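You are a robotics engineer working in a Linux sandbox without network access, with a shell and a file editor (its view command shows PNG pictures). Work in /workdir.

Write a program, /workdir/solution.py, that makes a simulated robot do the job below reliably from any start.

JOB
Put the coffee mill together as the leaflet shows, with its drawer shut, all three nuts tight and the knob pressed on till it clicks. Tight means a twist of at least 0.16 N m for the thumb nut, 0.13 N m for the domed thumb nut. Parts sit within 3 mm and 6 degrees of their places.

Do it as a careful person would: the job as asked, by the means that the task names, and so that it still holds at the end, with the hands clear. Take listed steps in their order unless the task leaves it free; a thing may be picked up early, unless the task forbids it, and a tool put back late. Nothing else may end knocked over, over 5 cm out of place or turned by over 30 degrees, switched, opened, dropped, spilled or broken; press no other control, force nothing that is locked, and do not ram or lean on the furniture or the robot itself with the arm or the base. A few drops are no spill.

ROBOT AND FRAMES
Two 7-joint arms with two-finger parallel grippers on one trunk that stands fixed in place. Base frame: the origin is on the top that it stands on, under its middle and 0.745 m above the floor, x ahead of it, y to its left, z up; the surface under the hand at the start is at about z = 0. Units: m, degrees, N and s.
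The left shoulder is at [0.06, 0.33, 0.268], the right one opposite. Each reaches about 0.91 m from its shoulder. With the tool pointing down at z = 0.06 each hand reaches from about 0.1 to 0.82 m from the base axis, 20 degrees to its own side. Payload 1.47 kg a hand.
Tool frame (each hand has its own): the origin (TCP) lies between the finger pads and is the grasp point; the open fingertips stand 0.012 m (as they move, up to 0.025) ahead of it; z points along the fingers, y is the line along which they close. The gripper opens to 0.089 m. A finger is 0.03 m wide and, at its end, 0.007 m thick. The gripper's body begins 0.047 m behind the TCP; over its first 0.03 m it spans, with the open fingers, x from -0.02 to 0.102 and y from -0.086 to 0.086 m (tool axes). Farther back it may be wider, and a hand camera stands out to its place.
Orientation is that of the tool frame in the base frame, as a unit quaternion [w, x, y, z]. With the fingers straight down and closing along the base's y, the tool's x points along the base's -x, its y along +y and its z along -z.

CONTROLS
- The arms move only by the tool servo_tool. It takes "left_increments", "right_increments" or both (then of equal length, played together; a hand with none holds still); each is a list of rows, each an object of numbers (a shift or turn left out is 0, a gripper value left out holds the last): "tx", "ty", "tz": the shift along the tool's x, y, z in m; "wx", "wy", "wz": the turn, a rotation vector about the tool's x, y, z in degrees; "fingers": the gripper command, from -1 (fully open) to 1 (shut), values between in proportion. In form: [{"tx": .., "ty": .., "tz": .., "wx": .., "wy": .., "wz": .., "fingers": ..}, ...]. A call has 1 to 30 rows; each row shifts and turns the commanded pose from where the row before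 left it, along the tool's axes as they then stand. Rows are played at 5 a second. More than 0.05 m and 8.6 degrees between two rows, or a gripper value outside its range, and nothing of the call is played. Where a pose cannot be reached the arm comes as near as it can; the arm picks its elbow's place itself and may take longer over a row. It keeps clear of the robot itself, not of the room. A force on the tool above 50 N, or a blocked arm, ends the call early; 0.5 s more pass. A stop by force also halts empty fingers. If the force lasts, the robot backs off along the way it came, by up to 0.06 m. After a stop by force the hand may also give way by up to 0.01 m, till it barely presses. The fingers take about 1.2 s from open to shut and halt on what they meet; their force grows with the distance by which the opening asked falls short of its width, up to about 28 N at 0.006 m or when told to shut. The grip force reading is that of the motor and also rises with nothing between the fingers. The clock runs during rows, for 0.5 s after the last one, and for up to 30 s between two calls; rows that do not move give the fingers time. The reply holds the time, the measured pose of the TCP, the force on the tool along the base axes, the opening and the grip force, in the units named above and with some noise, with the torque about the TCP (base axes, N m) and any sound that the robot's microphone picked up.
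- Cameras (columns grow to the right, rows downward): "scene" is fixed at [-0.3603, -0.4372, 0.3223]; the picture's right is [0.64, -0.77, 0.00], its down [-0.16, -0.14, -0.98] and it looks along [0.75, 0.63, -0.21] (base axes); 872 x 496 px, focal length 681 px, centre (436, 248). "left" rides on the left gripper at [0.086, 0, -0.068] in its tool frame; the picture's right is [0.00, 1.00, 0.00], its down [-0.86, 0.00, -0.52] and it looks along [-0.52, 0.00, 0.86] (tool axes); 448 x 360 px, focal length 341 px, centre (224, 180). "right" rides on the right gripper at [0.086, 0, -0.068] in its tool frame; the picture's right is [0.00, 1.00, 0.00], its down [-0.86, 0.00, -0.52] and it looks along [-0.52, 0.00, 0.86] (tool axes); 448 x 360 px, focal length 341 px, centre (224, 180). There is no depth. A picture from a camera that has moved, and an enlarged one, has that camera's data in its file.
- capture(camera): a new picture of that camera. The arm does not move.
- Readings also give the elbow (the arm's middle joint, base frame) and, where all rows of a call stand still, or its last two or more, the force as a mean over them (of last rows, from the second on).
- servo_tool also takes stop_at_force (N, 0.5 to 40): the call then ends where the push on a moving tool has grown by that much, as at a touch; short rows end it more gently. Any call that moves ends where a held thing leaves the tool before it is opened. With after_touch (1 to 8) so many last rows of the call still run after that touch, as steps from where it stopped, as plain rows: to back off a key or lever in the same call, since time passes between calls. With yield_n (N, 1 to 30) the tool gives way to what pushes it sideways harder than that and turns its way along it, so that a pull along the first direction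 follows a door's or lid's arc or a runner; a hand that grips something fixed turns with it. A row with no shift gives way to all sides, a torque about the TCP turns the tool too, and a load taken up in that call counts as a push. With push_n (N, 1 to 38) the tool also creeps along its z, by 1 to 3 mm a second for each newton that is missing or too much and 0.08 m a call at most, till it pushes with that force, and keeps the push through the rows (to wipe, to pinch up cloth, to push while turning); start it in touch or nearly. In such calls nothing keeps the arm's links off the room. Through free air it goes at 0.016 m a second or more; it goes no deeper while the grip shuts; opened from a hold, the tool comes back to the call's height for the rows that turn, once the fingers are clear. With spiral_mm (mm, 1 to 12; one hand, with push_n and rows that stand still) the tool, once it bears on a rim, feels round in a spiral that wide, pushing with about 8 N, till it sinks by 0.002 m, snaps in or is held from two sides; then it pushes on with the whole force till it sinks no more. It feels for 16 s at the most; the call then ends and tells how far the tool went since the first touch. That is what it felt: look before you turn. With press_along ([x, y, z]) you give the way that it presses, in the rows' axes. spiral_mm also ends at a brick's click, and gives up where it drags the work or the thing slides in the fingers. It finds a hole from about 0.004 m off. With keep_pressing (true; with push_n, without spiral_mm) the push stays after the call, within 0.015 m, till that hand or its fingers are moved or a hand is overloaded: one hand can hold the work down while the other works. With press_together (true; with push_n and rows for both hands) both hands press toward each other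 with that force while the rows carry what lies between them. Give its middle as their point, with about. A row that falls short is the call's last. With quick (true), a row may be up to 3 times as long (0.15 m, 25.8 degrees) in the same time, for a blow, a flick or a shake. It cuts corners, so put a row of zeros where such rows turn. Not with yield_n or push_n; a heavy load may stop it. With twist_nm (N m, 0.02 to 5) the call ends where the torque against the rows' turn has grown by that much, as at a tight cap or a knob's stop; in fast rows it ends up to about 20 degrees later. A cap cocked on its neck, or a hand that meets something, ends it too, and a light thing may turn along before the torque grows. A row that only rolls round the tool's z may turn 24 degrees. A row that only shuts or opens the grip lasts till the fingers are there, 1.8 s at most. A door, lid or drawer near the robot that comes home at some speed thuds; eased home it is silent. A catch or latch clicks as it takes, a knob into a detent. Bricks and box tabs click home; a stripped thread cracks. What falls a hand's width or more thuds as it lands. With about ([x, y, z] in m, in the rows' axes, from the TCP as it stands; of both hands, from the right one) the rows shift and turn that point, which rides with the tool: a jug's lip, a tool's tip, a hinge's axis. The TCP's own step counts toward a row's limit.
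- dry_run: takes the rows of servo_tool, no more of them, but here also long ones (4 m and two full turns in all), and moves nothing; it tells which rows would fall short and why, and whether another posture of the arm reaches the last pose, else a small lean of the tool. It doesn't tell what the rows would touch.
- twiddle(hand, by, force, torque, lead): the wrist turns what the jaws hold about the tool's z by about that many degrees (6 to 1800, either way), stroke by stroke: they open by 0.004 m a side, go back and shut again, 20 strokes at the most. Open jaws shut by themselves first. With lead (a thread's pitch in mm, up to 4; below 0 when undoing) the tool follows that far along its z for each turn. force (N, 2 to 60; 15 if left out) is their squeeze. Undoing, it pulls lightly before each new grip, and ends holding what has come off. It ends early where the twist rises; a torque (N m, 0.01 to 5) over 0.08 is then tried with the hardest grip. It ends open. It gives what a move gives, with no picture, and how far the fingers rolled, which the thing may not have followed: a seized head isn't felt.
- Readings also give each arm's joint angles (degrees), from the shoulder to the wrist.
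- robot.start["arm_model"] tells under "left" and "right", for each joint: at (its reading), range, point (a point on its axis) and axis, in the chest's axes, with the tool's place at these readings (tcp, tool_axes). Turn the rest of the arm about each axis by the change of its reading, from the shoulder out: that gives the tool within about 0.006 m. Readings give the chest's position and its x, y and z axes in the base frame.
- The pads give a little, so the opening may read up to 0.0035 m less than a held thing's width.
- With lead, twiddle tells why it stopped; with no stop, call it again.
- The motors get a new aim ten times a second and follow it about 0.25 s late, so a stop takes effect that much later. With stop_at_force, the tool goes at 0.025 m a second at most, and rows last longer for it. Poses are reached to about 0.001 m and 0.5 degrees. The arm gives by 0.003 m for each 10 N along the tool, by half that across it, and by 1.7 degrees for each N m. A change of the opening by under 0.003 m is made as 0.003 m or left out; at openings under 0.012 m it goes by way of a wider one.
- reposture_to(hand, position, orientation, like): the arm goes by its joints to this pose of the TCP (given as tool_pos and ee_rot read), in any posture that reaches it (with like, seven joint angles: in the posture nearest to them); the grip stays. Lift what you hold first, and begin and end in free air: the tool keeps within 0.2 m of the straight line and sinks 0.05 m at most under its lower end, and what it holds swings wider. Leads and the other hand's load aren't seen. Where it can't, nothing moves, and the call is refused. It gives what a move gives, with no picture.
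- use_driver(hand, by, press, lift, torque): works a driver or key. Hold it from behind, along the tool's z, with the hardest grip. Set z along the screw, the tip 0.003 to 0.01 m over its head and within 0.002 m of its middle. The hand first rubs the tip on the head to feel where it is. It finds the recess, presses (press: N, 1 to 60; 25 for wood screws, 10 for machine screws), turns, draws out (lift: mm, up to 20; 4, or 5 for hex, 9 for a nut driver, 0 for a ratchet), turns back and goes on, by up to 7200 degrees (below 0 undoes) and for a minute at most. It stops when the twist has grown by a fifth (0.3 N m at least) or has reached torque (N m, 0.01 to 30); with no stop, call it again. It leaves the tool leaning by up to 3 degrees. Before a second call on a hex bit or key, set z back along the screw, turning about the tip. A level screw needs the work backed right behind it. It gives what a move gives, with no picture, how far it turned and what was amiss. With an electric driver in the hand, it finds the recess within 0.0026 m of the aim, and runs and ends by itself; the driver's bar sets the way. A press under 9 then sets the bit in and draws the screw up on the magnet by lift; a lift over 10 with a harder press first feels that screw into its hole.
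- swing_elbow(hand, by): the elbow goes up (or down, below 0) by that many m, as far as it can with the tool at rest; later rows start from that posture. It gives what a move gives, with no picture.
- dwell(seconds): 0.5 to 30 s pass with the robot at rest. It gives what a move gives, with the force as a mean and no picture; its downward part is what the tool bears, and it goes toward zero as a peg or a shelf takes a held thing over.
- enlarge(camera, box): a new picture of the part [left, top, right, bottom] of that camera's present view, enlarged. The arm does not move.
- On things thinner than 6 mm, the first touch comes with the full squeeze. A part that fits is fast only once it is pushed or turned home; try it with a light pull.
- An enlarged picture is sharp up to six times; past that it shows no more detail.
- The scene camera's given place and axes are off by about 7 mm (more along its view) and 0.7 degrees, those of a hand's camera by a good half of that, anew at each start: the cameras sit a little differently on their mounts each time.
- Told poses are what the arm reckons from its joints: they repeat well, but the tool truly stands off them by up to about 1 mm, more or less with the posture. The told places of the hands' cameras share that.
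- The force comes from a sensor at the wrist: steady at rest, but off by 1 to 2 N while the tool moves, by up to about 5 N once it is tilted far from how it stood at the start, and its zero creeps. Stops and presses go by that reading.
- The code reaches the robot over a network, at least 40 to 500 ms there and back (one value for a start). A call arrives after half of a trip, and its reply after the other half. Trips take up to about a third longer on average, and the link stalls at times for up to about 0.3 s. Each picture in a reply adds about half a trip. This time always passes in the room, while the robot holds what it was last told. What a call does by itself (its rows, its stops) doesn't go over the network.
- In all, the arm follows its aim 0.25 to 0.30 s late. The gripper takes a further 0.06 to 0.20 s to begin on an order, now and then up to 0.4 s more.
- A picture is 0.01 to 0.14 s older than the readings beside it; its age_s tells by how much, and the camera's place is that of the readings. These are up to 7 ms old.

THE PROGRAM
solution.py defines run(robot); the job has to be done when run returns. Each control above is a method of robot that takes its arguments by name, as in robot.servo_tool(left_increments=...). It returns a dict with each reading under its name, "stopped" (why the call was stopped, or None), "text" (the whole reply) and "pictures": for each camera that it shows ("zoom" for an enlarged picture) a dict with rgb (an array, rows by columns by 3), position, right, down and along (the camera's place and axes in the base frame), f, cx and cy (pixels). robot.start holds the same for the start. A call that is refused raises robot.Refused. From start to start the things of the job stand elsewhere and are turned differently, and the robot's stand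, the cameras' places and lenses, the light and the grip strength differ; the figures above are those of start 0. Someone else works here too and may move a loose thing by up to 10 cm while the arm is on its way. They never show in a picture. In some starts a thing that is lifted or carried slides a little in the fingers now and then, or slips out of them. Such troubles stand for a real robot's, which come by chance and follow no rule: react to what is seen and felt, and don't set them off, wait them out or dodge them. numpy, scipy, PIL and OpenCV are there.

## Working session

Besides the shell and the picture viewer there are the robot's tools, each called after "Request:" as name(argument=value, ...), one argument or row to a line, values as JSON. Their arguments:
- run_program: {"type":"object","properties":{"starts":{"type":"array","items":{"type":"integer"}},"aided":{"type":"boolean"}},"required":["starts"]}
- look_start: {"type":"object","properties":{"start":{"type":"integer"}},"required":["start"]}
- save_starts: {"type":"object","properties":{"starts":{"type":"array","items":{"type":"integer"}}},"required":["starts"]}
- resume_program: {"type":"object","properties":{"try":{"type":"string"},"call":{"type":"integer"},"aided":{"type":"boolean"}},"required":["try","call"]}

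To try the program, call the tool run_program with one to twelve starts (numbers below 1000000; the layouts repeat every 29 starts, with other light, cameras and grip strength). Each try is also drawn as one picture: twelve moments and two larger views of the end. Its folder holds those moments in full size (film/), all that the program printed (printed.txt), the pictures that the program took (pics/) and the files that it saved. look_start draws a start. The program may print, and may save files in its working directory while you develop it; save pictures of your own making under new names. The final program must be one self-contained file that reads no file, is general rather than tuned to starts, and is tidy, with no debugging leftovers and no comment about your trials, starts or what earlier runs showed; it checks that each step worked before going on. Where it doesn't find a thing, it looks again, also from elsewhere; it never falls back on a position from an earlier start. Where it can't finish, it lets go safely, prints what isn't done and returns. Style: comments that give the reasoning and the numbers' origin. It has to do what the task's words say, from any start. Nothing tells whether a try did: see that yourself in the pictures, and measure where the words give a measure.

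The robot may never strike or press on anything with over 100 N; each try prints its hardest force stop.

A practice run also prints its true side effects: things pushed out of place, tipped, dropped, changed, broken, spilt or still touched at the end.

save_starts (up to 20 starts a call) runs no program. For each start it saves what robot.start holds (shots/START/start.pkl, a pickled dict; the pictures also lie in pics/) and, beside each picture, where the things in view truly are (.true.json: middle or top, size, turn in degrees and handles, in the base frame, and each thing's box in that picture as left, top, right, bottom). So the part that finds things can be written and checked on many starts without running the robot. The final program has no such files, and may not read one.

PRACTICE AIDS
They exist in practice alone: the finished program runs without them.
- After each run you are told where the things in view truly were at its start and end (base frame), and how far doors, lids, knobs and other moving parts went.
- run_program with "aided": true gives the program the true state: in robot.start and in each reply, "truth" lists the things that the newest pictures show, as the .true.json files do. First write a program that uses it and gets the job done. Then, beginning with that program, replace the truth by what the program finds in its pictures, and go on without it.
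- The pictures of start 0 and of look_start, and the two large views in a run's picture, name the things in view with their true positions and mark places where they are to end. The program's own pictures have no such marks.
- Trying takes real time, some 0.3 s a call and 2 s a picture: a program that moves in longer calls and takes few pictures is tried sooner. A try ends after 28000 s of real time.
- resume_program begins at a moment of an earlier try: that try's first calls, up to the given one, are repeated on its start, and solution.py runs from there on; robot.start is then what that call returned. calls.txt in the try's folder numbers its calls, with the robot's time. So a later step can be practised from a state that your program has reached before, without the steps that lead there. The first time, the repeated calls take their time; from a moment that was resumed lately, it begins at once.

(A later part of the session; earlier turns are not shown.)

```bash
cd /workdir; cat src/g_work.py
```

```text
# ---------------------------------------------------------------------------------------------
# The two hands in the scene: getting about, looking, picking up and putting down.
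# ---------------------------------------------------------------------------------------------
class Bench:
    def __init__(self, robot):
        readings = dict(robot.start)
        self.hands = [Hand(robot, name, readings) for name in ("right", "left")]
        self.scene = Scene(kit(), [hand.shoulder for hand in self.hands])

    def other(self, hand):
        return self.hands[hand is self.hands[0]]

    def hand_for(self, point):
        """The hand on whose side of the case the point lies."""
        return self.hands[int(point[1] > self.scene.case.pose[1, 3])]

    def round_about(self, hand, *but):
        return self.scene.solids(hand.part, *but) + self.other(hand).solids()

    # ---- getting about ----

    def routes(self, hand, goal):
        """Ways to the goal, the lower ones first: straight up, by the joints through some postures, and straight down.

        Long straight moves would wind the spare joint up little by little, till the arm sticks.
        """
        start = hand.pose
        lowest_top = min(start[2, 3], goal[2, 3])
        if norm(start[:2, 3] - goal[:2, 3]) > 130:
            # On a long way a load is kept low, in case it falls, but above the cloths.
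            lowest_top = max(lowest_top, 120) if hand.part else CRUISING
        for unwind, top in itertools.product((False, True), lowest_top + np.array([0, 30, 65, 110, 160, 220, 290])):
            up, over = raised(start, top), raised(goal, top)
            first, last = hand.joints.solve(up, hand.read("joint angles")), hand.plain_posture(over)
            if first is not None and last is not None:
                # With the upper arm upright, the first and third joints can undo each other.
                upright = [[first[0] + k * first[2], 0, (1 - k) * first[2], 100, 0, 80, first[6]] for k in (0, 1)]
                yield up, np.array([first, *upright * unwind, last]), over

    def travel(self, hand, goal):
        """Takes the hand, with what it holds, to the goal by the first way that is free."""
        points, solids, ends = hand.points(), self.round_about(hand), (hand.pose, goal)
        room = [gap(apply(end, points), solids) for end in ends]

        def free(pose):
            # Close to the ends the way can't be wider than it is there.
            away = [norm(pose[:2, 3] - end[:2, 3]) + 2 * apart(pose, end)[1] for end in ends]
            need = min(20, *(min(r - 1, r / 2, 5) + 0.3 * a for r, a in zip(room, away))) - 0.5
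            return gap(apply(pose, points), solids, need + 1) > need

        far, turned = apart(*ends)
        if far < 130 and turned < 20 and all(map(free, between(*ends, 15))) and hand.reaches(goal):
            return hand.move(goal, 25.0)
        refusals = 0
        for up, postures, over in self.routes(hand, goal):
            across = np.vstack([np.linspace(a, b, int(norm(b - a) / 4) + 2) for a, b in zip(postures, postures[1:])])
            way = between(hand.pose, up, 18) + list(map(hand.joints.forward, across)) + between(over, goal, 18)
            if refusals < 4 and all(map(free, way)) and all(hand.keeps_off(angles, solids) for angles in across[1:-1]):
                if apart(hand.pose, up)[0] > 3:
                    hand.move(up, 25.0 if hand.part else 40.0)
                if not all(map(hand.reposture, postures[1:])):
                    refusals += 1
                    trace("refused", postures)
                elif apart(hand.pose, goal)[0] < 3:
                    return None
                elif hand.reaches(goal):
                    return self.descend(hand, goal)
                else:
                    break
        raise Setback(f"the {hand.name} hand has no free way")

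    def descend(self, hand, goal):
        """The last of the way down is felt, since something may have been moved there."""
        low = np.clip(130 - apply(goal, hand.points())[:, 2].min(), 0, (hand.pose - goal)[2, 3])
        low *= low > 10
        if (hand.pose - goal)[2, 3] > low + 3:
            hand.move(shift(z=low) @ goal, 25.0 if hand.part else 40.0)
        if low and hand.feel(goal, 8.0, 5.0):
            hand.move(raised(hand.pose, CRUISING), 25.0)
            raise Obstructed(goal[:3, 3])

    def park(self, hand):
        if apart(hand.pose, hand.parking)[0] > 20:
            self.travel(hand, hand.parking)

    # ---- looking ----

    def view(self, hand, target, distance, bearing, pitch, unlike=(), blockers=(), watching=False):
        """Brings the camera about so far from the target, from another side than the pictures `unlike`.

        The other hand goes out of the way first, unless what it holds is to be watched.
        """
        other, options = self.other(hand), []
        if watching:
            around, bearings, pitches = apply(other.part.pose, other.part.shape.skin[:30]), 36, (0, -14, 14, 26)
        else:
            around, bearings, pitches = target + 12.0 * np.array([X, -X, Y, -Y, Z]), 18, (0, -14, 14)
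            self.park(other)
        for farther, round_by, steeper in itertools.product((0, 50, -40), range(-180, 180, 360 // bearings), pitches):
            tool = camera_pose(target, distance + farther, bearing + round_by, pitch + steeper)
            eye = (tool @ CAMERA)[:3, 3]
            cost = 0.6 * hand.strain(tool) + (steeper / 20) ** 2 + (farther / 70) ** 2
            cost += (round_by / (200 if watching else 70)) ** 2
            cost += sum((max(0, 38 - angle(eye - target, p.eye - target)) / 9) ** 2 for p in unlike)
            options.append((cost, tool, eye))
        options = [option for option in sorted(options, key=lambda o: o[0])[:5 * bearings] if option[0] < np.inf]

        def hidden(eye):
            behind = [shape.hides(apply(inv(at), around), apply(inv(at), eye)) for shape, at in blockers]
            return 12 * np.any(behind, axis=0).mean() ** 1.5

        tries, other_arm = 0, other.joints.bones(other.read("joint angles"))
        for _, tool, _ in sorted(options, key=lambda o: o[0] + hidden(o[2])):
            if tries < 8 and gap(apply(tool, hand.points()), self.round_about(hand), 30) > 25:
                try:
                    if hand.keeps_from(tool, other_arm):
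                        return self.travel(hand, tool)
                except Setback:
                    tries += 1
        raise Setback(f"the {hand.name} hand finds no place to look from")

    def look_twice(self, hand, shots, blockers, watching=False):
        """For each shot (target, radius), enlarged pictures from two sides.

        A part in the other hand is seen from low down, where that hand hides least of it.
        """
        (point, radius), views = shots[0], []
        for _ in range(2):
            self.view(hand, point, max(250, 2.6 * radius), twist_of(hand.pose), 35 if watching else 59,
                      [pictures[0] for pictures in views], blockers, watching)
            views.append([hand.look(*shot) for shot in shots])
        return [list(series) for series in zip(*views)]

    def look_closer(self, point, radius, blockers=None):
        blockers = self.scene.blockers() if blockers is None else blockers
        return self.look_twice(self.hand_for(point), [(point, radius)], blockers)[0]

    def look_sideways(self, hand, shots):
        """Pictures (target, radius) from where the hand is and from either side, without turning it.

        Seen like this, what is left of the camera's error is the same for a part and for its seat.
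        """
        home, pictures = hand.pose, [[hand.look(*shot)] for shot in shots]
        points, solids, angles = hand.points(), self.round_about(hand), hand.read("joint angles")
        for aside in (1, -1):
            for offset in ((0, 50, -10), (0, 45, -45), (-30, 30, -40), (30, 20, -50)):
                goal = home @ shift(*np.multiply(offset, (1, aside, 1)))
                way = np.vstack([apply(pose, points) for pose in between(hand.pose, goal, 15)[1:]])
                if hand.keeps_off(hand.joints.solve(goal, angles), solids) and gap(way, solids) > 6:
                    hand.move(goal)
                    for series, shot in zip(pictures, shots):
                        series.append(hand.look(*shot))
                    break
        self.travel(hand, home)
        return pictures

    def survey(self, distance=340, pitch=75, rows=(230, 450)):
        """Whole pictures of all the table within reach, each hand taking its side."""
        pictures = {}
        for hand, columns in zip(self.hands, ((-370, -230, -90, 50), (520, 380, 240, 100))):
            pictures[hand] = []
            for i, y in enumerate(columns):
                for x in rows[::1 if i % 2 else -1]:
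                    target = np.array([x, y, 0.0])
                    bearing = heading(target - hand.shoulder) + 45 * hand.side
                    self.view(hand, target, distance, hand.side * max(0, hand.side * bearing), pitch)
                    pictures[hand].append(hand.look())
        return pictures

    def get_bearings(self):
        """Surveys the table and finds out how the hands' cameras sit."""
        pictures, tips = self.survey(), {}
        for hand in self.hands[::-1]:
            hand.wood = wood_colour(pictures[hand])
            self.view(hand, np.array([230.0, 90.0, 0.0]), 380, 30 * hand.side, 59)
            shots = [hand.look(apply(hand.pose, (0, y, 0)), 27) for y in (-48, 48)]
            hand.open_to(30)
            hand.wait(0.2)
            shots.append(hand.look(apply(hand.pose, (0, 0, 10)), 30))
            hand.open_to(FULL_OPEN)
            tips[hand] = [(pose, picture) for picture in shots for _, pose in picture.blockers]
            for picture in shots:
                picture.blockers = []
            hand.mount = rough_mount(tips[hand])
            for picture in pictures[hand]:
                picture.wood = hand.wood
                picture.set_mount(hand.mount)
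        everything = sum(pictures.values(), [])
        if not self.scene.find_case(everything):
            raise Setback("the case wasn't found")
        for hand in self.hands:
            top, of_case = apply(self.scene.case.pose, (0, 0, CASE_TOP)), []
            for distance, bearing, pitch in ((230, 0, 59), (370, 0, 70), (330, 70, 50), (270, 140, 70)):
                self.view(hand, top, distance, hand.side * bearing, pitch)
                of_case.append(hand.look(top, 120))
            self.scene.case.pose, hand.mount = calibrate(hand.mount, self.scene.case.pose, of_case, tips[hand])
            trace("mount", hand.name, hand.mount[:3, 3], rotvec(hand.mount), self.scene.case.pose[:3, 3], agreement(CASE, self.scene.case.pose, of_case))
            for picture in pictures[hand]:
                picture.set_mount(hand.mount)
        self.scene.find_surroundings(everything)
        self.scene.find_parts(everything, self.look_closer)

    def look_on_mill(self, part, point):
        """Looks for a part that has come to lie on the mill: at that point, and where its colours show."""
        shape, tilts = part.shape, (0, 40 if part.shape.period else 180)
        pictures = self.look_closer(apply(self.scene.case.pose, 110 * Z), 105, [])
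        self.measure_case(pictures)
        blockers = self.scene.blockers()
        levels = [stuff_maps(pictures, height, blockers) for height in (CASE_TOP + 8, 115, 138)]
        for maps in levels:
            maps[~footprint(CASE, self.scene.case.pose, 10)] = 0
        for spot in (None, *spots(shape, levels, 3)):
            if spot is not None:
                point = apply(guesses(shape, spot, pictures, tilts, blockers, heights=(60, 160))[0], shape.middle)
            heights = point[2] - shape.radius - 12, point[2] + 12
            close = self.look_closer(point, shape.radius + 18)
            sure, pose = recognise(shape, point[:2], close, tilts, blockers, heights)
            trace("on mill", part.name, point, round(sure, 2), show=(close, [(shape, pose)]))
            if sure > 0.5:
                part.pose = pose
                return True
        return False

    def look_round(self, point):
        """Whole pictures of the table round that point, from three sides."""
        hand, pictures = self.hand_for(point), []
        for _ in range(3):
            self.view(hand, point * [1, 1, 0], 400, twist_of(hand.pose), 72, pictures)
            pictures.append(hand.look())
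        return pictures

    def take_stock(self, point):
        """Checks the places of the case and the loose parts near that point, and finds those that have been moved."""
        scene, pictures = self.scene, self.look_round(point)
        if norm(scene.case.pose[:2, 3] - point[:2]) < 260:
            top = apply(scene.case.pose, CASE_TOP * Z)
            if not self.measure_case(self.look_closer(top, 110, [])):
                self.look_for(scene.case, top)
        for part in scene.parts:
            if part.pose is None or part.due is not None or any(hand.part is part for hand in self.hands):
                continue
            blockers = scene.blockers(part)
            views = best_views(pictures, part.middle, blockers)
            if views and settle(part.shape, [part.pose], views, blockers, (2, 2, 2, 3, 3, 3))[0] < 0.35:
                part.lose()
        scene.find_parts(pictures, self.look_closer)

    def look_for(self, thing, point):
        """Finds a part, or the case, that isn't where it was: first round that point, then all over the table."""
        scene = self.scene
        over_mill = thing is not scene.case and norm(point[:2] - scene.case.pose[:2, 3]) < 130 and point[2] > 60
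        for survey in (None, (340, 75, (230, 450)), (400, 62, (190, 490))):
            pictures = sum(self.survey(*survey).values(), []) if survey else self.look_round(point)
            if thing is scene.case and scene.find_case(pictures):
                return
            if over_mill and not survey and self.look_on_mill(thing, point):
                return
            scene.find_parts(pictures, self.look_closer)
            if thing is not scene.case and thing.pose is not None:
                return
        raise Lost(f"the {thing.name} is nowhere to be seen")

    def measure(self, part, pictures, slack=None, start=None):
        """Fits a part anew, from its known pose or from `start`, and gives the belief with the pose."""
        shape, blockers, start = part.shape, self.scene.blockers(part), part.pose if start is None else start
        pose = fit(shape, start, pictures, (4, 3, 2, 1.5, 1.2, 0.8, 0.6), slack, blockers)
        pose = levelled(shape, pose, pictures, blockers)
        sure = agreement(shape, pose, pictures, blockers)
        if not shape.period:
            # Any turn of a round part on its axis is an accident of the fit.
            pose[:3, :3] = (turn(swing(part.pose[:3, 2], pose[:3, 2])) @ part.pose)[:3, :3]
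        return sure, pose
< truncated lines 273-274 >
..., pictures, *but):
        """Fits the case anew, and with it all that is on it.  Tells whether it is still about where it was."""
        scene = self.scene
        blockers = scene.blockers(scene.case, *but)
        pose = fit(CASE, scene.case.pose, pictures, (6, 4, 3, 2, 1.2, 0.8, 0.6), (5, 5, 2, 0.1, 0.1, 3), blockers)
        sure = agreement(CASE, pose, pictures, blockers)
        trace("case", round(sure, 2), (pose - scene.case.pose)[:3, 3], rotvec(pose @ inv(scene.case.pose))[2], show=(pictures, [(CASE, pose)]))
        if sure > 0.45:
            scene.move_mill(pose)
        return sure > 0.45

    def find_case_again(self):
        self.look_for(self.scene.case, apply(self.scene.case.pose, CASE_TOP * Z))
        raise Setback("the case has moved")

    def look_at_mill(self, hand, focus, radius):
        """Measures the case from where the empty hand is, and gives enlarged pictures of the focus."""
        shots = [(focus, radius), (apply(self.scene.case.pose, CASE_TOP * Z), 110)]
        close, wide = self.look_sideways(hand, shots)
        if not self.measure_case(wide) and not self.measure_case(self.look_closer(*shots[1], [])):
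            self.find_case_again()
        return close

    # ---- picking up ----

    def pick(self, part, plan):
        hand, shape, part.pose = plan.hand, part.shape, plan.start
        trace("plan", part.name, plan.hand.name, round(plan.cost, 1), "tilt", round(angle((part.pose @ plan.grip)[:3, 2], -Z)), "grip", plan.grip[:3, 3], plan.spread)
        part.failures.append((hand, part.pose @ plan.grip))
        self.park(self.other(hand))
        self.travel(hand, part.pose @ plan.grip @ shift(z=-STAND_OFF))
        hand.open_to(plan.width + plan.spread)
        pictures, = self.look_sideways(hand, [(part.middle, shape.radius + 8)])
        sure, pose = self.measure(part, pictures)
        trace("before pick", round(sure, 2), apply(pose, shape.middle) - part.middle, round(tilt_of(pose), 1), show=(pictures, [(shape, pose)]))
        tool = pose @ plan.grip
        far, turned = apart(tool, part.pose @ plan.grip)
        part.pose = pose
        if sure < 0.45 or far > 6 or turned > 10:
            part.failures.pop()
            part.pose = self.scene.rested(shape, pose)
            if sure < 0.45:
                part.lose()
            raise Setback(f"the {part.name} isn't where it was")
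        hand.move(tool @ shift(z=-STAND_OFF), step=15.0)
        blocked = hand.feel(tool, 6.0, 5.0)
        if not blocked or apart(hand.pose, tool)[0] < 2:
            hand.align(hand.pose @ shift(z=-0.7) if blocked else tool)
            hand.open_to(0)
            hand.wait(0.2)
        trace("gripped", blocked, hand.opening, plan.width, hand.read("wrist_force"))
        # The pads give by up to 3.5 mm.
        if not max(plan.width - 4.5, 0.4) < hand.opening < plan.width + 2.5:
            hand.open_to(plan.width + plan.spread)
            hand.move(hand.pose @ shift(z=-STAND_OFF), step=15.0)
            raise Setback(f"the grip on the {part.name} failed")
        # The shutting fingers draw the part to their middle.
        hand.hold = shift(y=-(inv(hand.pose) @ tool)[1, 3]) @ inv(hand.pose) @ pose
        hand.part, hand.gripped, hand.doubt = part, hand.opening, False
        hand.last_seen = self.see_in_hand(hand, hand.hold, slack=(2, 1, 2, 3, 6, 3))
        part.failures.pop()
        hand.move(shift(z=20) @ hand.pose, step=8.0)

    def see_in_hand(self, hand, near, slack=(2, 0.2, 2, 0.5, 6, 1)):
        """The belief in the held part's pose as the hand's camera shows it, and that pose in the tool frame.

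        Between flat pads a part mostly slides in their plane, and swings round the line across them.
        """
        shape = hand.part.shape
        picture = hand.look(apply(hand.pose @ near, shape.middle), shape.radius + 10)
        tool = picture.tool
        picture.blockers = fingers(tool, hand.opening) + self.scene.blockers(hand.part)
        pose = fit(shape, tool @ near, [picture], (2.5, 1.5, 1, 0.6, 0.4, 0.3), slack, (), tool[:3, :3])
        sure = agreement(shape, pose, [picture])
        trace("in hand", round(sure, 2), apply(inv(tool) @ pose, shape.middle) - apply(near, shape.middle), rotvec(inv(tool) @ pose @ inv(near)), show=([picture], [(shape, pose)]))
        return sure, inv(tool) @ pose

    def has_slid(self, hand):
        """Whether the held part looks otherwise than before.  One picture places it to about 0.7 mm and 1.5 degrees."""
        sure_before, before = hand.last_seen
        sure, seen = self.see_in_hand(hand, before)
        centre = shift(hand.part.shape.middle)
        far, turned = apart(seen @ centre, before @ centre)
        return sure < 0.85 * sure_before or far > 1.5 or turned > 3.5

    def watch(self, hand, shots):
        """Measures with the other hand's camera how the part is held, and gives that camera's pictures of the shots.

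        What is left of that camera's error is then the same for the part and for its seat.
        """
        part, shape, tool = hand.part, hand.part.shape, hand.pose
        blockers = self.scene.blockers(part)
        series = self.look_twice(self.other(hand), [(part.middle, shape.radius + 25), *shots], blockers + hand.solids(), True)
        self.park(self.other(hand))
        for picture in sum(series, []):
            picture.blockers += hand.solids()
        pads, found = apply(tool, (tip_ahead(hand.opening) - 8) * Z), []
        shifts = lattice(2, (-30, 30), (0, 0), (-10, 30)) @ tool[:3, :3].T
        for swung, rolled in itertools.product(range(-40, 41, 8), (0, -8, 8) if shape.period else (0,)):
            pose = spun(part.pose, pads, tool[:3, :3] @ (0, swung, rolled))
            merit = scan(shape, pose, shifts, series[0], 1.8, blockers)
            found.append((merit.max(), shift(shifts[merit.argmax()]) @ pose))
        starts = [part.pose] + [pose for _, pose in sorted(found, key=lambda f: -f[0])[:4]]
        sure, pose = max((self.measure(part, series[0], (3, 3, 3, 6, 6, 6), start) for start in starts), key=lambda f: f[0])
        trace("watched", round(sure, 2), (apply(pose, shape.middle) - part.middle) @ tool[:3, :3], rotvec(inv(tool) @ pose @ inv(part.pose) @ tool), show=(series[0], [(shape, pose)]))
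        if sure < 0.45:
            raise Setback(f"the {part.name} wasn't made out in the fingers")
        part.pose, hand.hold = pose, inv(tool) @ pose
        hand.last_seen = self.see_in_hand(hand, hand.hold, slack=(2, 1, 2, 3, 6, 3))
        return series[1:]

    # ---- putting down ----

    def hover(self, hand, seat, index):
        """Brings the held part over its seat, and measures both.

        It comes in so high that a part which has slid down in the fingers still clears the mill.
        """
        def go(step):
            self.travel(hand, seat.pose(index, step) @ inv(hand.hold))

        scene, part = self.scene, hand.part
        go(seat.way[0])
        if seat.base not in scene.mill:
            return
        shots = [(seat.pose(index)[:3, 3], part.shape.radius + 12), (apply(scene.case.pose, CASE_TOP * Z), 110)]
        hand.doubt = hand.doubt or self.has_slid(hand)
        if not hand.doubt:
            go(seat.way[1])
            close, wide = self.look_sideways(hand, shots)
            hand.doubt = not self.measure_case(wide, part)  # a large part may hide the case
        if hand.doubt:
            close, wide = self.watch(hand, shots)
            if not self.measure_case(wide, part):
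                self.find_case_again()
        self.measure_seat(seat, close, part)
        if hand.doubt and not self.planner(part).plan(seat, indices=[index]):
            raise Setback(f"the {part.name} has slid too far in the fingers")
        go(seat.way[1])

    def measure_seat(self, seat, pictures, part):
        """What is beside the base rests on it, which settles its height; from one side, height and depth look alike."""
        moved = np.zeros(3)
        for thing in (seat.base, *seat.beside):
            slack = (1, 1, 1 if thing is seat.base else 0.05, 0.01, 0.01, 2 if thing.shape in (CRANK, BRIDGE) else 0.01)
            blockers = self.scene.blockers(thing, part)
            pose = fit(thing.shape, shift(moved) @ thing.pose, pictures, (2.5, 1.5, 1, 0.6, 0.4), slack, blockers)
            moved = (pose - thing.pose)[:3, 3]
            trace("base", thing.name, round(agreement(thing.shape, pose, pictures, blockers), 2), moved, rotvec(pose @ inv(thing.pose))[2], (inv(self.scene.case.pose) @ pose)[:3, 3], show=(pictures, [(thing.shape, pose)]))
            if thing is self.scene.case:
                self.scene.move_mill(pose)
            thing.pose = pose

    def lower(self, hand, seat, index):
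        """Lowers the held part on to its seat by feel.  If it stops on the rim, it is tried round about."""
        def tool(step):
            return aside @ seat.pose(index, step) @ inv(hand.hold)

        def short():
            return (hand.pose - tool(np.eye(4)))[2, 3]

        def give_up(why):
            hand.doubt = True
            hand.move(raised(hand.pose, tool(seat.way[-2])[2, 3]), 8.0)
            raise Setback(f"the {part.name} {why}")

        part, aside, on_mill = hand.part, np.eye(4), seat.base in self.scene.mill
        hand.align(tool(seat.way[-2]))
        met = hand.feel(tool(seat.way[-1]), 4.0, 5.0)
        if on_mill and not hand.doubt and self.has_slid(hand):
            give_up("has slid in the fingers")
        if not met:
            hand.align(tool(seat.way[-1]))
            if on_mill:
                hand.last_seen = self.see_in_hand(hand, hand.last_seen[1])
            met = hand.feel(tool(shift(z=-seat.beyond)), 4.0, 3.0)
        trace("fed", met, (hand.pose - tool(np.eye(4)))[:3, 3])
        if not on_mill:
            return
        for by, round_by in feeling_round(part.shape, hand.doubt):
            if short() < 0.6 * seat.rim:
                break
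            hand.move(shift(z=2.5) @ hand.pose)
            if self.has_slid(hand):
                break
            aside = shift(by) @ spun(np.eye(4), apply(seat.pose(index), part.shape.middle), round_by * Z)
            hand.align(tool(shift(z=short())))
            hand.feel(tool(shift(z=-seat.beyond)), 4.0, 2.0)
            trace("felt round", by, round_by, (hand.pose - tool(np.eye(4)))[:3, 3], hand.read("wrist_force"))
        if short() > 0.6 * seat.rim:
            part.failures.append((hand, tool(None)))
            give_up("doesn't go on")
        # It is in.  What is left is to level it, or to get it past a tight spot.
        if apart(hand.pose, tool(None))[1] > 4 or short() > 2:
            hand.feel(shift(z=-1) @ tool(None), 6.0, 1.0)
            trace("home", (hand.pose - tool(None))[:3, 3], apart(hand.pose, tool(None))[1], hand.read("wrist_force"))

    def let_go(self, hand):
        part, tool = hand.part, hand.pose
        _, spread = room_to_grip(tool, hand.gripped, [], self.scene.solids(part))
        hand.part = None
        hand.open_to(hand.gripped + (spread or 7))
        hand.move(tool @ shift(z=-STAND_OFF), step=12.0)

    def planner(self, part, pose=None):
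        return Planner(self.scene, self.hands, part, part.pose if pose is None else pose)

    def rests(self, part, keep_off):
        """Ways to set the part down, each as its cost, a seat on the table, and the poses that the part settles in.

        Leaning fingers reach the table before a small part does.  Then the part is let go a few mm above
        it and up to 15 degrees askew, which is far from the 39 or more at which a squat one would tip over.
        """
        def at(spot, pose, drop=0.0):
            return shift(spot + (drop - lowest(shape, pose)) * Z - apply(pose, shape.middle) * [1, 1, 0]) @ pose

        def handy(place):
            # To stand the part up, a hand has to come leaning halfway over from its top.
            leaning = shift(place[:3, 3]) @ turn(Z, heading(place[:, 2])) @ turn(Y, min(45, tilt_of(place)))
            return min(hand.strain(leaning @ turn(Z, spin) @ DOWN) for hand in self.hands for spin in (0, 180)) < 1.6

        shape, table, spots_free = part.shape, Thing("table", None, np.eye(4)), self.scene.free_spots(part, keep_off)
        upright = [] if shape is SPINDLE else [np.eye(4)]
        sideways = [turn(axis, 90) for axis in ((Y, -Y, X, -X) if shape.period else (Y,))]
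        manners = [(0.0, [0])] + [(drop, [0, -15, 15]) for drop in (5.0, 10.0) if shape in (NUT, DOME, WHEEL, RING)]
        for attitudes in (upright, sideways):
            ways = itertools.product(spots_free, any_way_round(np.eye(4)), attitudes)
            ways = [(spot, spin, pose) for spot, spin, pose in ways if handy(at(spot, spin @ pose))]
            for drop, skews in manners:
                places = [at(spot, spin @ turn(Y, skew) @ pose, drop) for spot, spin, pose in ways for skew in skews]
                seat = Seat(table, places, [(0, 0, 35), (0, 0, 6)], beyond=0.0 if drop else 4.0)
                yield drop / 3, seat, [at(spot, spin @ pose) for spot, spin, pose in ways for _ in skews]

    def resting_plan(self, planner, keep_off, most=COSTLIEST, goal=None):
        """The best seat on the table with its plan.  If the part is to go on to a goal, that has to be possible too.

        Failing that, it will do if the part then lies much nearer to upright.
        """
        part, best, second_best = planner.part, (None, None), (None, None)
        for extra, seat, settled in self.rests(part, keep_off):
            tried = []
            while len(tried) < 6:
                fresh = [i for i, pose in enumerate(settled) if all(apart(pose, old) > (30, 0) or apart(pose, old)[1] > 40 for old in tried)]
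                plan = planner.plan(seat, most - extra, fresh)
                if not plan:
                    break
                tried.append(settled[plan.index])
                onward = self.planner(part, tried[-1]).plan(goal, most) if goal else plan
                if onward:
                    best, most = (seat, plan), max(plan.cost + extra, onward.cost) - 0.7
                elif not second_best[0] and tilt_of(tried[-1]) < tilt_of(part.pose) - 40:
                    second_best = seat, plan
                if most < 4:
                    return best
        return best if best[0] or most < COSTLIEST else second_best

    def look_again(self, part):
        """A part that is set down may roll or tip, so it is looked for anew where it was let go."""
        scene, shape, middle = self.scene, part.shape, part.middle
        part.lose()
        pictures, blockers = self.look_closer(middle, shape.radius + 22), scene.blockers()
        sure, pose = recognise(shape, middle[:2], pictures, (0, 20 if shape.period else 180), blockers)
        trace("set down", part.name, round(sure, 2), apply(pose, shape.middle) - middle, round(tilt_of(pose)), show=(pictures, [(shape, pose)]))
        if sure > scene.SURE:
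            part.pose = scene.rested(shape, pose)
```

```bash
cd /workdir; sed -n 1,330p src/h_job.py
```

```text
# ---------------------------------------------------------------------------------------------
# The job.
# ---------------------------------------------------------------------------------------------
CRANK_HEADING = -90.0  # in the mill's frame: along the bridge, to the right as seen from the drawer
TRIES = 12             # for each part; setting it down to take it anew counts as one
SNUG = 0.05            # N m: clear of a free thread's drag, and under the 0.08 from which twiddle grips hard
TIGHT = {NUT: 0.22, DOME: 0.19}  # N m: 0.06 over what is asked, for the sensor's drift
PITCH = 1.0            # of all three threads


class Job(Bench):
    def __init__(self, robot):
        super().__init__(robot)
        (self.drawer, self.spindle, _, self.hopper, self.bridge, *self.nuts, _, _, _,
         self.crank, self.dome, self.knob) = self.scene.parts
        self.finishes = {DRAWER: self.shut_drawer, NUT: self.tighten_nuts, DOME: self.tighten_dome, KNOB: self.press_knob}

    def in_mill(self, part):
        return inv(self.scene.case.pose) @ part.pose

    def squared(self, part):
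        """The mill's axes at the origin of a round part, in that part's frame."""
        return turn(-rotvec(self.in_mill(part)))

    def crank_at(self, to):
        """The crank's pose when it lies level on the spindle with that heading in the mill's frame."""
        return self.spindle.pose @ self.squared(self.spindle) @ shift(z=89.6) @ turn(Z, to)

    def seat_for(self, part):
        """The heights follow from the parts' sizes.  Each way begins clear above all that the part goes over."""
        case, shape = self.scene.case, part.shape
        taken = [other.due for other in self.scene.mill[1:] if other.shape is shape]

        def lowered(base, places, high, low, rim, **more):
            return Seat(base, places, [(0, 0, high + 25), (0, 0, high), (0, 0, low)], rim, **more)

        if shape is DRAWER:
            # It is let go a third of the way in, where the slot holds it and the hand is still clear of the case.
            way = [(-40, 0, 40), (-40, 0, 20), (-40, 0, 1.2), (0, 0, 1.2)]
            return Seat(case, [shift(-CASE_HALF - 61.5, 0, PLINTH_TOP)], way)
        if shape is SPINDLE:
            return lowered(case, any_way_round(shift(z=52.6)), 45, 17, 13.7)
        if shape is RING:
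            return lowered(case, any_way_round(shift(z=66.3)), 108, 28, 13.7)
        if shape is HOPPER:
            return lowered(case, any_way_round(shift(z=CASE_TOP)), 95, 18, 14.3)
        if shape is BRIDGE:
            # It follows the hopper as far as its holes allow, which leaves both lids the same room.
            over = shift(np.clip(self.in_mill(self.hopper)[0, 3], -0.5, 0.5), 0, 122)
            return lowered(case, [over @ turn(Z, spin) for spin in (0, 180)], 55, 23, 20)
        if shape is NUT:
            posts = [y for y in (-POST_Y, POST_Y) if not any(y * due[1, 3] > 0 for due in taken)]
            return lowered(case, [place for y in posts for place in any_way_round(shift(0, y, 130))], 38, 10, 6, rest=6.0)
        if shape is LID:
            # It has about 0.8 mm of play toward the bridge and as much in the hopper's rim, so it goes midway.
            # Tipped by 10 degrees, round side first, it has 1.3 mm more on the side of the rim.
            sides = [spin for spin in (0, 180) if not any(turn(Z, spin)[0, 0] * due[0, 0] > 0 for due in taken)]
            bridge = self.in_mill(self.bridge)
            midway = self.squared(self.hopper) @ shift((bridge - self.in_mill(self.hopper))[0, 3] / 2, 0, 34.8)
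            places = [midway @ turn(Z, wrap(heading(bridge[:, 0]), 180) + spin) for spin in sides]
            lean = shift(0.7) @ spun(np.eye(4), (43, 0, 7.2), 10 * Y)
            return lowered(self.hopper, places, 42, 13, 6.5, beyond=0.0, lean=lean, beside=[self.bridge])
        if shape is WHEEL:
            return lowered(self.spindle, any_way_round(shift(z=77.4)), 50, 38, 12.4)
        if shape is CRANK:
            # A loose crank sags, unless it lies along the bridge, where a thumb nut bears it.
            to = min((CRANK_HEADING, -CRANK_HEADING), key=lambda to: self.holder_for(to)[0] + 4 * (to != CRANK_HEADING))
            return lowered(self.spindle, [inv(self.spindle.pose) @ self.crank_at(to)], 38, 26, 11.7)
        if shape is DOME:
            return lowered(self.spindle, any_way_round(shift(z=101.2)), 28, 10, 5, rest=5.8)
        return lowered(self.crank, any_way_round(shift(CRANK_ARM, 0, 11)), 36, 15, 10.5, rest=1.5)

    # ---- bringing a part to its seat ----

    def keep_off(self):
        """Nothing is set down where the drawer has yet to pass."""
        if self.drawer.due is not None:
            return []
        seat = self.seat_for(self.drawer)
        return [(DRAWER, seat.pose(0, step)) for step in seat.way]

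    def carry(self, part, seat, plan):
        hand = plan.hand
        if not hand.part:
            self.pick(part, plan)
        try:
            self.hover(hand, seat, plan.index)
        except Setback:
            part.failures.append((hand, (seat.pose(plan.index) if hand.part else plan.start) @ plan.grip))
            raise
        if seat.beside:
            seat.places = self.seat_for(part).places
        (self.slide_in if part is self.drawer and seat.base in self.scene.mill else self.lower)(hand, seat, plan.index)
        self.let_go(hand)
        part.failures = []
        if seat.base not in self.scene.mill:
            self.look_again(part)

    def bring(self, part):
        """Puts the part on the mill, or else does what makes that possible next time."""
        if part is self.crank and part.middle[2] < CASE_TOP and not any(hand.part for hand in self.hands):
            self.set_square()
        seat, planner = self.seat_for(part), self.planner(part)
        plan = planner.plan(seat)
        # An awkward grip, or one that keeps failing, is worse than setting the part down to take it anew.
        limit = plan.cost - 2 if plan and len(part.failures) < 3 else COSTLIEST
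        if limit > 4 and not self.in_the_way(part, seat):
            aside, moving = self.resting_plan(planner, self.keep_off(), limit, seat)
            if moving:
                trace("setting down", aside.pose(moving.index)[:3, 3], tilt_of(aside.pose(moving.index)), plan and plan.cost)
                return self.carry(part, aside, moving)
        if not plan:
            return self.make_room(part, seat)
        trace("to seat", part.name, round(plan.cost, 1), "tilt", round(angle((seat.pose(plan.index) @ plan.grip)[:3, 2], -Z)))
        for hand in self.hands:
            hand.heard = ""
        self.carry(part, seat, plan)
        part.due = inv(self.scene.case.pose) @ seat.base.pose @ seat.places[plan.index]
        if part in (self.hopper, self.bridge):
            self.centre(part, plan.hand)

    def centre(self, part, hand):
        """The nuts will clamp the hopper and the bridge, and a lid has under 2 mm of play between the two.

        So if either is off, the fingers that have just let it go come back and shut a little aside.
        """
        tool, opening = hand.pose @ shift(z=STAND_OFF), hand.opening
        for _ in range(3):
            pictures = self.look_at_mill(hand, apply(self.hopper.pose, 42 * Z), 75)
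            for thing in dict.fromkeys((self.hopper, part)):
                sure, pose = self.measure(thing, pictures, (2, 2, 1, 0.01, 0.01, 2))
                if sure < 0.5:
                    return
                thing.pose = pose
            off = self.in_mill(part)[0, 3] - (part is self.bridge) * self.in_mill(self.hopper)[0, 3]
            trace("centring", part.name, round(sure, 2), off, self.in_mill(part)[:3, 3], self.in_mill(self.hopper)[:3, 3], show=(pictures, [(part.shape, part.pose)]))
            if abs(off) < 0.45:
                return
            tool = shift(-off * self.scene.case.pose[:3, 0]) @ tool
            hand.move(tool @ shift(z=-STAND_OFF))
            hand.feel(tool, 5.0, 5.0)
            hand.align(tool, 0.2)
            hand.open_to(0)
            hand.open_to(opening)
            hand.move(tool @ shift(z=-STAND_OFF), step=12.0)

    def loose(self, but):
        return [part for part in self.scene.parts if part.pose is not None and part.due is None and part is not but]

    def in_the_way(self, part, seat):
        sweep = seat.sweep(0, part.shape.skin[:700], 8) + 50 * Z
        return [other for other in self.loose(part) if gap(sweep, [(other.shape, shift(z=50) @ other.pose)]) < 18]

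    def make_room(self, part, seat):
        """Sets aside what lies in the way to the seat or close by the part, or else pushes the part into the open."""
        def neighbours(nearest, farthest):
            loose = [(norm(o.middle - part.middle) - o.shape.radius - part.shape.radius, i, o) for i, o in enumerate(self.loose(part))]
            return [other for far, _, other in sorted(loose) if nearest <= far < farthest]

        held = [hand.part for hand in self.hands if hand.part]
        for other in held or self.in_the_way(part, seat) + neighbours(-np.inf, 30) + [None] + neighbours(30, 90):
            if other:
                keep_off = self.keep_off() + [(part.shape, part.pose)] * (other is not part)
                aside, moving = self.resting_plan(self.planner(other), keep_off)
                if moving:
                    trace("making room", other.name, aside.pose(moving.index)[:3, 3])
                    return self.carry(other, aside, moving)
            if not held and other not in neighbours(-np.inf, 90) and self.nudge(other or part):
                return None
        if not held:
            part.lose()
        raise Setback(f"no way was found to handle the {part.name}")

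    def pushes(self, part):
        """Shifts along the table that would bring the part into the open, the best first."""
        solids, body = self.scene.solids(part), apply(part.pose, part.shape.skin[:700])
        solids += self.keep_off() if part is not self.drawer else []
        room, options = min(0.0, gap(body + 1.5 * Z, solids)), []
        for bearing, far in itertools.product(range(0, 360, 15), (45, 75)):
            by = far * turn(Z, bearing)[:3, 0]
            end = part.middle + by
            # It may roll on a little, so there has to be bare wood ahead of it.
            if all(map(self.scene.is_bare, (end, end + 30 * unit(by)))):
                if all(gap(body + 1.5 * Z + t * by, solids) > room - 1 for t in np.linspace(0, 1, 12)):
                    tools = [shift(end) @ turn(Z, spin) @ DOWN for spin in (0, 90, 180, 270)]
                    strain = min(hand.strain(tool) for hand in self.hands for tool in tools)
                    ring = end + (part.shape.radius + 5) * np.array([pose[:3, 0] for pose in any_way_round(np.eye(4))])
                    crowded = np.mean([gap(point[None] + 50 * Z, [(s, shift(z=50) @ p) for s, p in solids]) < 12 for point in ring])
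                    options.append((min(strain, 4) + 10 * crowded + far / 100, bearing, by))
        return [by for cost, _, by in sorted(options, key=lambda option: option[:2]) if cost < 6]

    def nudge(self, part):
        """Pushes a part that can't be gripped where it lies with the shut fingers.  Tells whether there was a way."""
        if part.middle[2] > CASE_TOP:
            return False
        body, floor = apply(part.pose, part.shape.skin), lowest(part.shape, part.pose)
        for by in self.pushes(part)[:20]:
            frame, ways = shift(part.middle) @ turn(Z, heading(by)), []
            rear = apply(inv(frame), body)[:, 0].min()
            for lean, aside, spin, height in itertools.product((0, -20, 20), (0, -20, 20, -40, 40), range(0, 360, 90), (0.3, 0.9)):
                tool = turn(X, aside) @ turn(Y, lean) @ turn(Z, spin) @ DOWN @ shift(z=-tip_ahead(0))
                points = apply(tool, hull(0))
                points, low = points[points[:, 2] < part.shape.radius * 2], points[:, 2].min()
                # The tips stand 5 mm behind the part, below its middle.
                tool = frame @ shift(rear - points[:, 0].max() - 5, 0, (floor - part.middle[2]) * (1 - height) - low) @ tool
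                ways.append([shift(z=STAND_OFF) @ tool, tool, shift(by + 5 * unit(by)) @ tool])
            cost, hand, way = self.best_way(ways, 0, [part])
            trace("nudge", part.name, by, cost, hand and angle(way[1][:3, 2], -Z))
            if cost < 5:
                hand, way = self.begin([way], 0, [part], None)
                if not hand.feel(way[1], 5.0, 5.0):
                    hand.feel(way[2], 8.0, 4.0)
                part.pose = shift((hand.pose - way[1])[:3, 3] * [1, 1, 0]) @ part.pose
                hand.move(shift(z=STAND_OFF) @ hand.pose, step=12.0)
                hand.open_to(FULL_OPEN)
                self.look_again(part)
                return True
        return False

    def slide_in(self, hand, seat, index):
        """The drawer has 1.5 mm of headroom, so its height is found by setting its end on the plinth."""
        before, inward = seat.pose(index, seat.way[2]) @ inv(hand.hold), seat.base.pose[:3, 0]
        hand.align(shift(z=5) @ before)
        hand.feel(shift(z=-5) @ before, 2.5, 1.0)
        trace("plinth", (hand.pose - before)[:3, 3], hand.read("wrist_force"))
        start = shift(z=hand.pose[2, 3] + 1.0 - before[2, 3]) @ before
        end = shift(-seat.way[2][0, 3] * inward) @ start
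        hand.align(start)
        hand.feel(end, 4.0)
        trace("slid", (hand.pose - end)[:3, 3], hand.read("wrist_force"))
        if (end - hand.pose)[:3, 3] @ inward > 8:
            hand.part.failures.append((hand, end))
            hand.doubt = True
            hand.move(start, 5.0)
            raise Setback("the drawer doesn't go in")
        hand.feel(shift(z=-4) @ hand.pose, 2.5, 1.0)

    def measure_square(self):
        """How far the spindle has to be turned for its square to lie along the bridge."""
        spindle, blockers = self.spindle, self.scene.blockers(self.spindle)
        pictures = self.look_closer(apply(spindle.pose, SQUARE.middle), 14, blockers)
        poses = [fit(SQUARE, spindle.pose @ turn(Z, spin), pictures, (2, 1.2, 0.8, 0.5, 0.3, 0.2), (2, 2, 2, 0.1, 0.1, 20), blockers)
                 for spin in range(0, 90, 10)]
        sure, pose = max(((agreement(SQUARE, pose, pictures, blockers, 0.2), pose) for pose in poses), key=lambda f: f[0])
        trace("square", (pose - spindle.pose)[:3, 3], [(round(heading(p[:, 0]) % 90), round(agreement(SQUARE, p, pictures, blockers, 0.2), 2)) for p in poses], show=(pictures, [(SQUARE, pose)]))
        if sure < 0.4:
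            self.look_at_mill(self.hand_for(spindle.middle), spindle.middle, 60)
            raise Setback("the spindle's square wasn't made out")
        spindle.pose = pose
        return wrap(-heading(self.in_mill(spindle)[:, 0]), 90)

    def set_square(self):
        """The crank has 10 degrees of play on the square, so half of that is near enough."""
        for _ in range(3):
            by = self.measure_square()
            if abs(by) < 5:
                return
            grip = self.spindle.pose @ shift(z=93) @ DOWN @ shift(z=-tip_ahead(6.6))
            tools = [grip @ turn(Z, spin) for spin in (0, 90, 180, 270)]
            hand, (above, tool, _) = self.begin([[t @ shift(z=-30), t, t @ turn(Z, -by)] for t in tools], 20, [self.spindle])
            hand.align(above)
            hand.feel(tool, 5.0, 5.0)
            hand.align(tool)
            hand.open_to(0)
            hand.move(hand.pose @ turn(Z, -by))
            hand.open_to(20)
            hand.move(hand.pose @ shift(z=-STAND_OFF), step=12.0)
            self.spindle.pose = self.spindle.pose @ turn(Z, by)
        raise Setback("the spindle's square doesn't stay as it is turned")

    # ---- work with an empty hand ----

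    def best_way(self, ways, opening, touched, hands=None, also=()):
        """Of several ways (lists of tool poses) for an empty hand the best, as its cost, the hand and the way."""
        solids, points = self.scene.solids(*touched) + list(also), hull(round(opening))
        options = [(max(map(hand.strain, way)), hand, way) for way in ways for hand in hands or self.hands]
        best = (np.inf, None, None)
        for cost, hand, way in sorted(options, key=lambda option: option[0]):
            if cost < best[0]:
                sweep = np.vstack([apply(p, points) for a, b in zip(way, way[1:]) for p in between(a, b, 10)])
                cost += tightness(gap(sweep, solids, 5))
                if cost < best[0] and all(hand.fits(pose, solids) for pose in way):
                    best = cost, hand, way
        return best

    def begin(self, ways, opening, touched, hands=None):
        """Brings a hand to the start of the best of the ways."""
        _, hand, way = self.best_way(ways, opening, touched, hands)
        if not hand:
            raise Setback(f"no hand can get at the {touched[0].name}")
        if not hands:
            self.park(self.other(hand))
        hand.open_to(opening)
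        self.travel(hand, way[0])
        return hand, way

    def shut_drawer(self, drawer):
        """Pushes on the drawer's knob with the side of the shut fingers."""
        case = self.scene.case
        drawer.due = shift(-CASE_HALF, 0, PLINTH_TOP)
        out, inward = -CASE_HALF - (inv(case.pose) @ drawer.pose)[0, 3], case.pose[:3, 0]
        knob = case.pose @ drawer.due @ shift(-23.8, 0, 21.4)
        ways = []
        for lean, aside, spin in itertools.product((0, -15, -30), (0, -20, 20), range(0, 360, 30)):
            tool = turn(X, aside) @ turn(Y, lean) @ turn(Z, spin) @ DOWN @ shift(z=8 - tip_ahead(0))
            points = apply(tool, hull(0))
            tool = knob @ shift(-points[norm(points[:, 1:], axis=1) < 7, 0].max()) @ tool
            ways.append([shift(along * inward) @ tool for along in (-out - 10, 2.0)])
        hand, (_, end) = self.begin(ways, 0, [drawer])
        hand.feel(end, 10.0)
        trace("pushed", hand.name, hand.pose[:3, 3] - end[:3, 3], hand.read("wrist_force"))
        drawer.pose = shift(min(0.0, (hand.pose - end)[:3, 3] @ inward + 2.0) * inward) @ case.pose @ drawer.due
        hand.move(shift(-8 * inward) @ hand.pose, step=8.0)
        hand.move(shift(-10 * inward + 70 * Z) @ hand.pose)
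        hand.open_to(FULL_OPEN)
        return None

    def turning_ways(self, nut):
        """The fingers come down to the foot of the knurl, and turn by up to 120 degrees either way."""
        site = nut.sites[0]
        grip = shift(nut.pose[:3, 3]) @ site.pose @ shift(z=site.band / 2 + (1.0 if nut.shape is NUT else -1.5) - tip_ahead(site.width))
        return [[tool @ shift(z=-STAND_OFF), tool, tool @ turn(Z, 120), tool, tool @ turn(Z, -120)] for tool in any_way_round(grip)]

    def screw_down(self, nut, torque, hands=None):
        """Turns the nut till the twist has risen to that torque.  If that is SNUG, it stops just short of its seat."""
        hand, way = self.begin(self.turning_ways(nut), nut.sites[0].width + 13, [nut], hands)
        pictures, = self.look_sideways(hand, [(nut.middle, 22)])
        sure, pose = self.measure(nut, pictures, (3, 3, 3, 4, 4, 0.01))
        trace("before turning", round(sure, 2), (inv(self.scene.case.pose @ nut.due) @ pose)[:3, 3], round(tilt_of(pose), 1), show=(pictures, [(nut.shape, pose)]))
        if sure < 0.4 or norm((pose - nut.pose)[:2, 3]) > 3 or tilt_of(pose) > 12:
```

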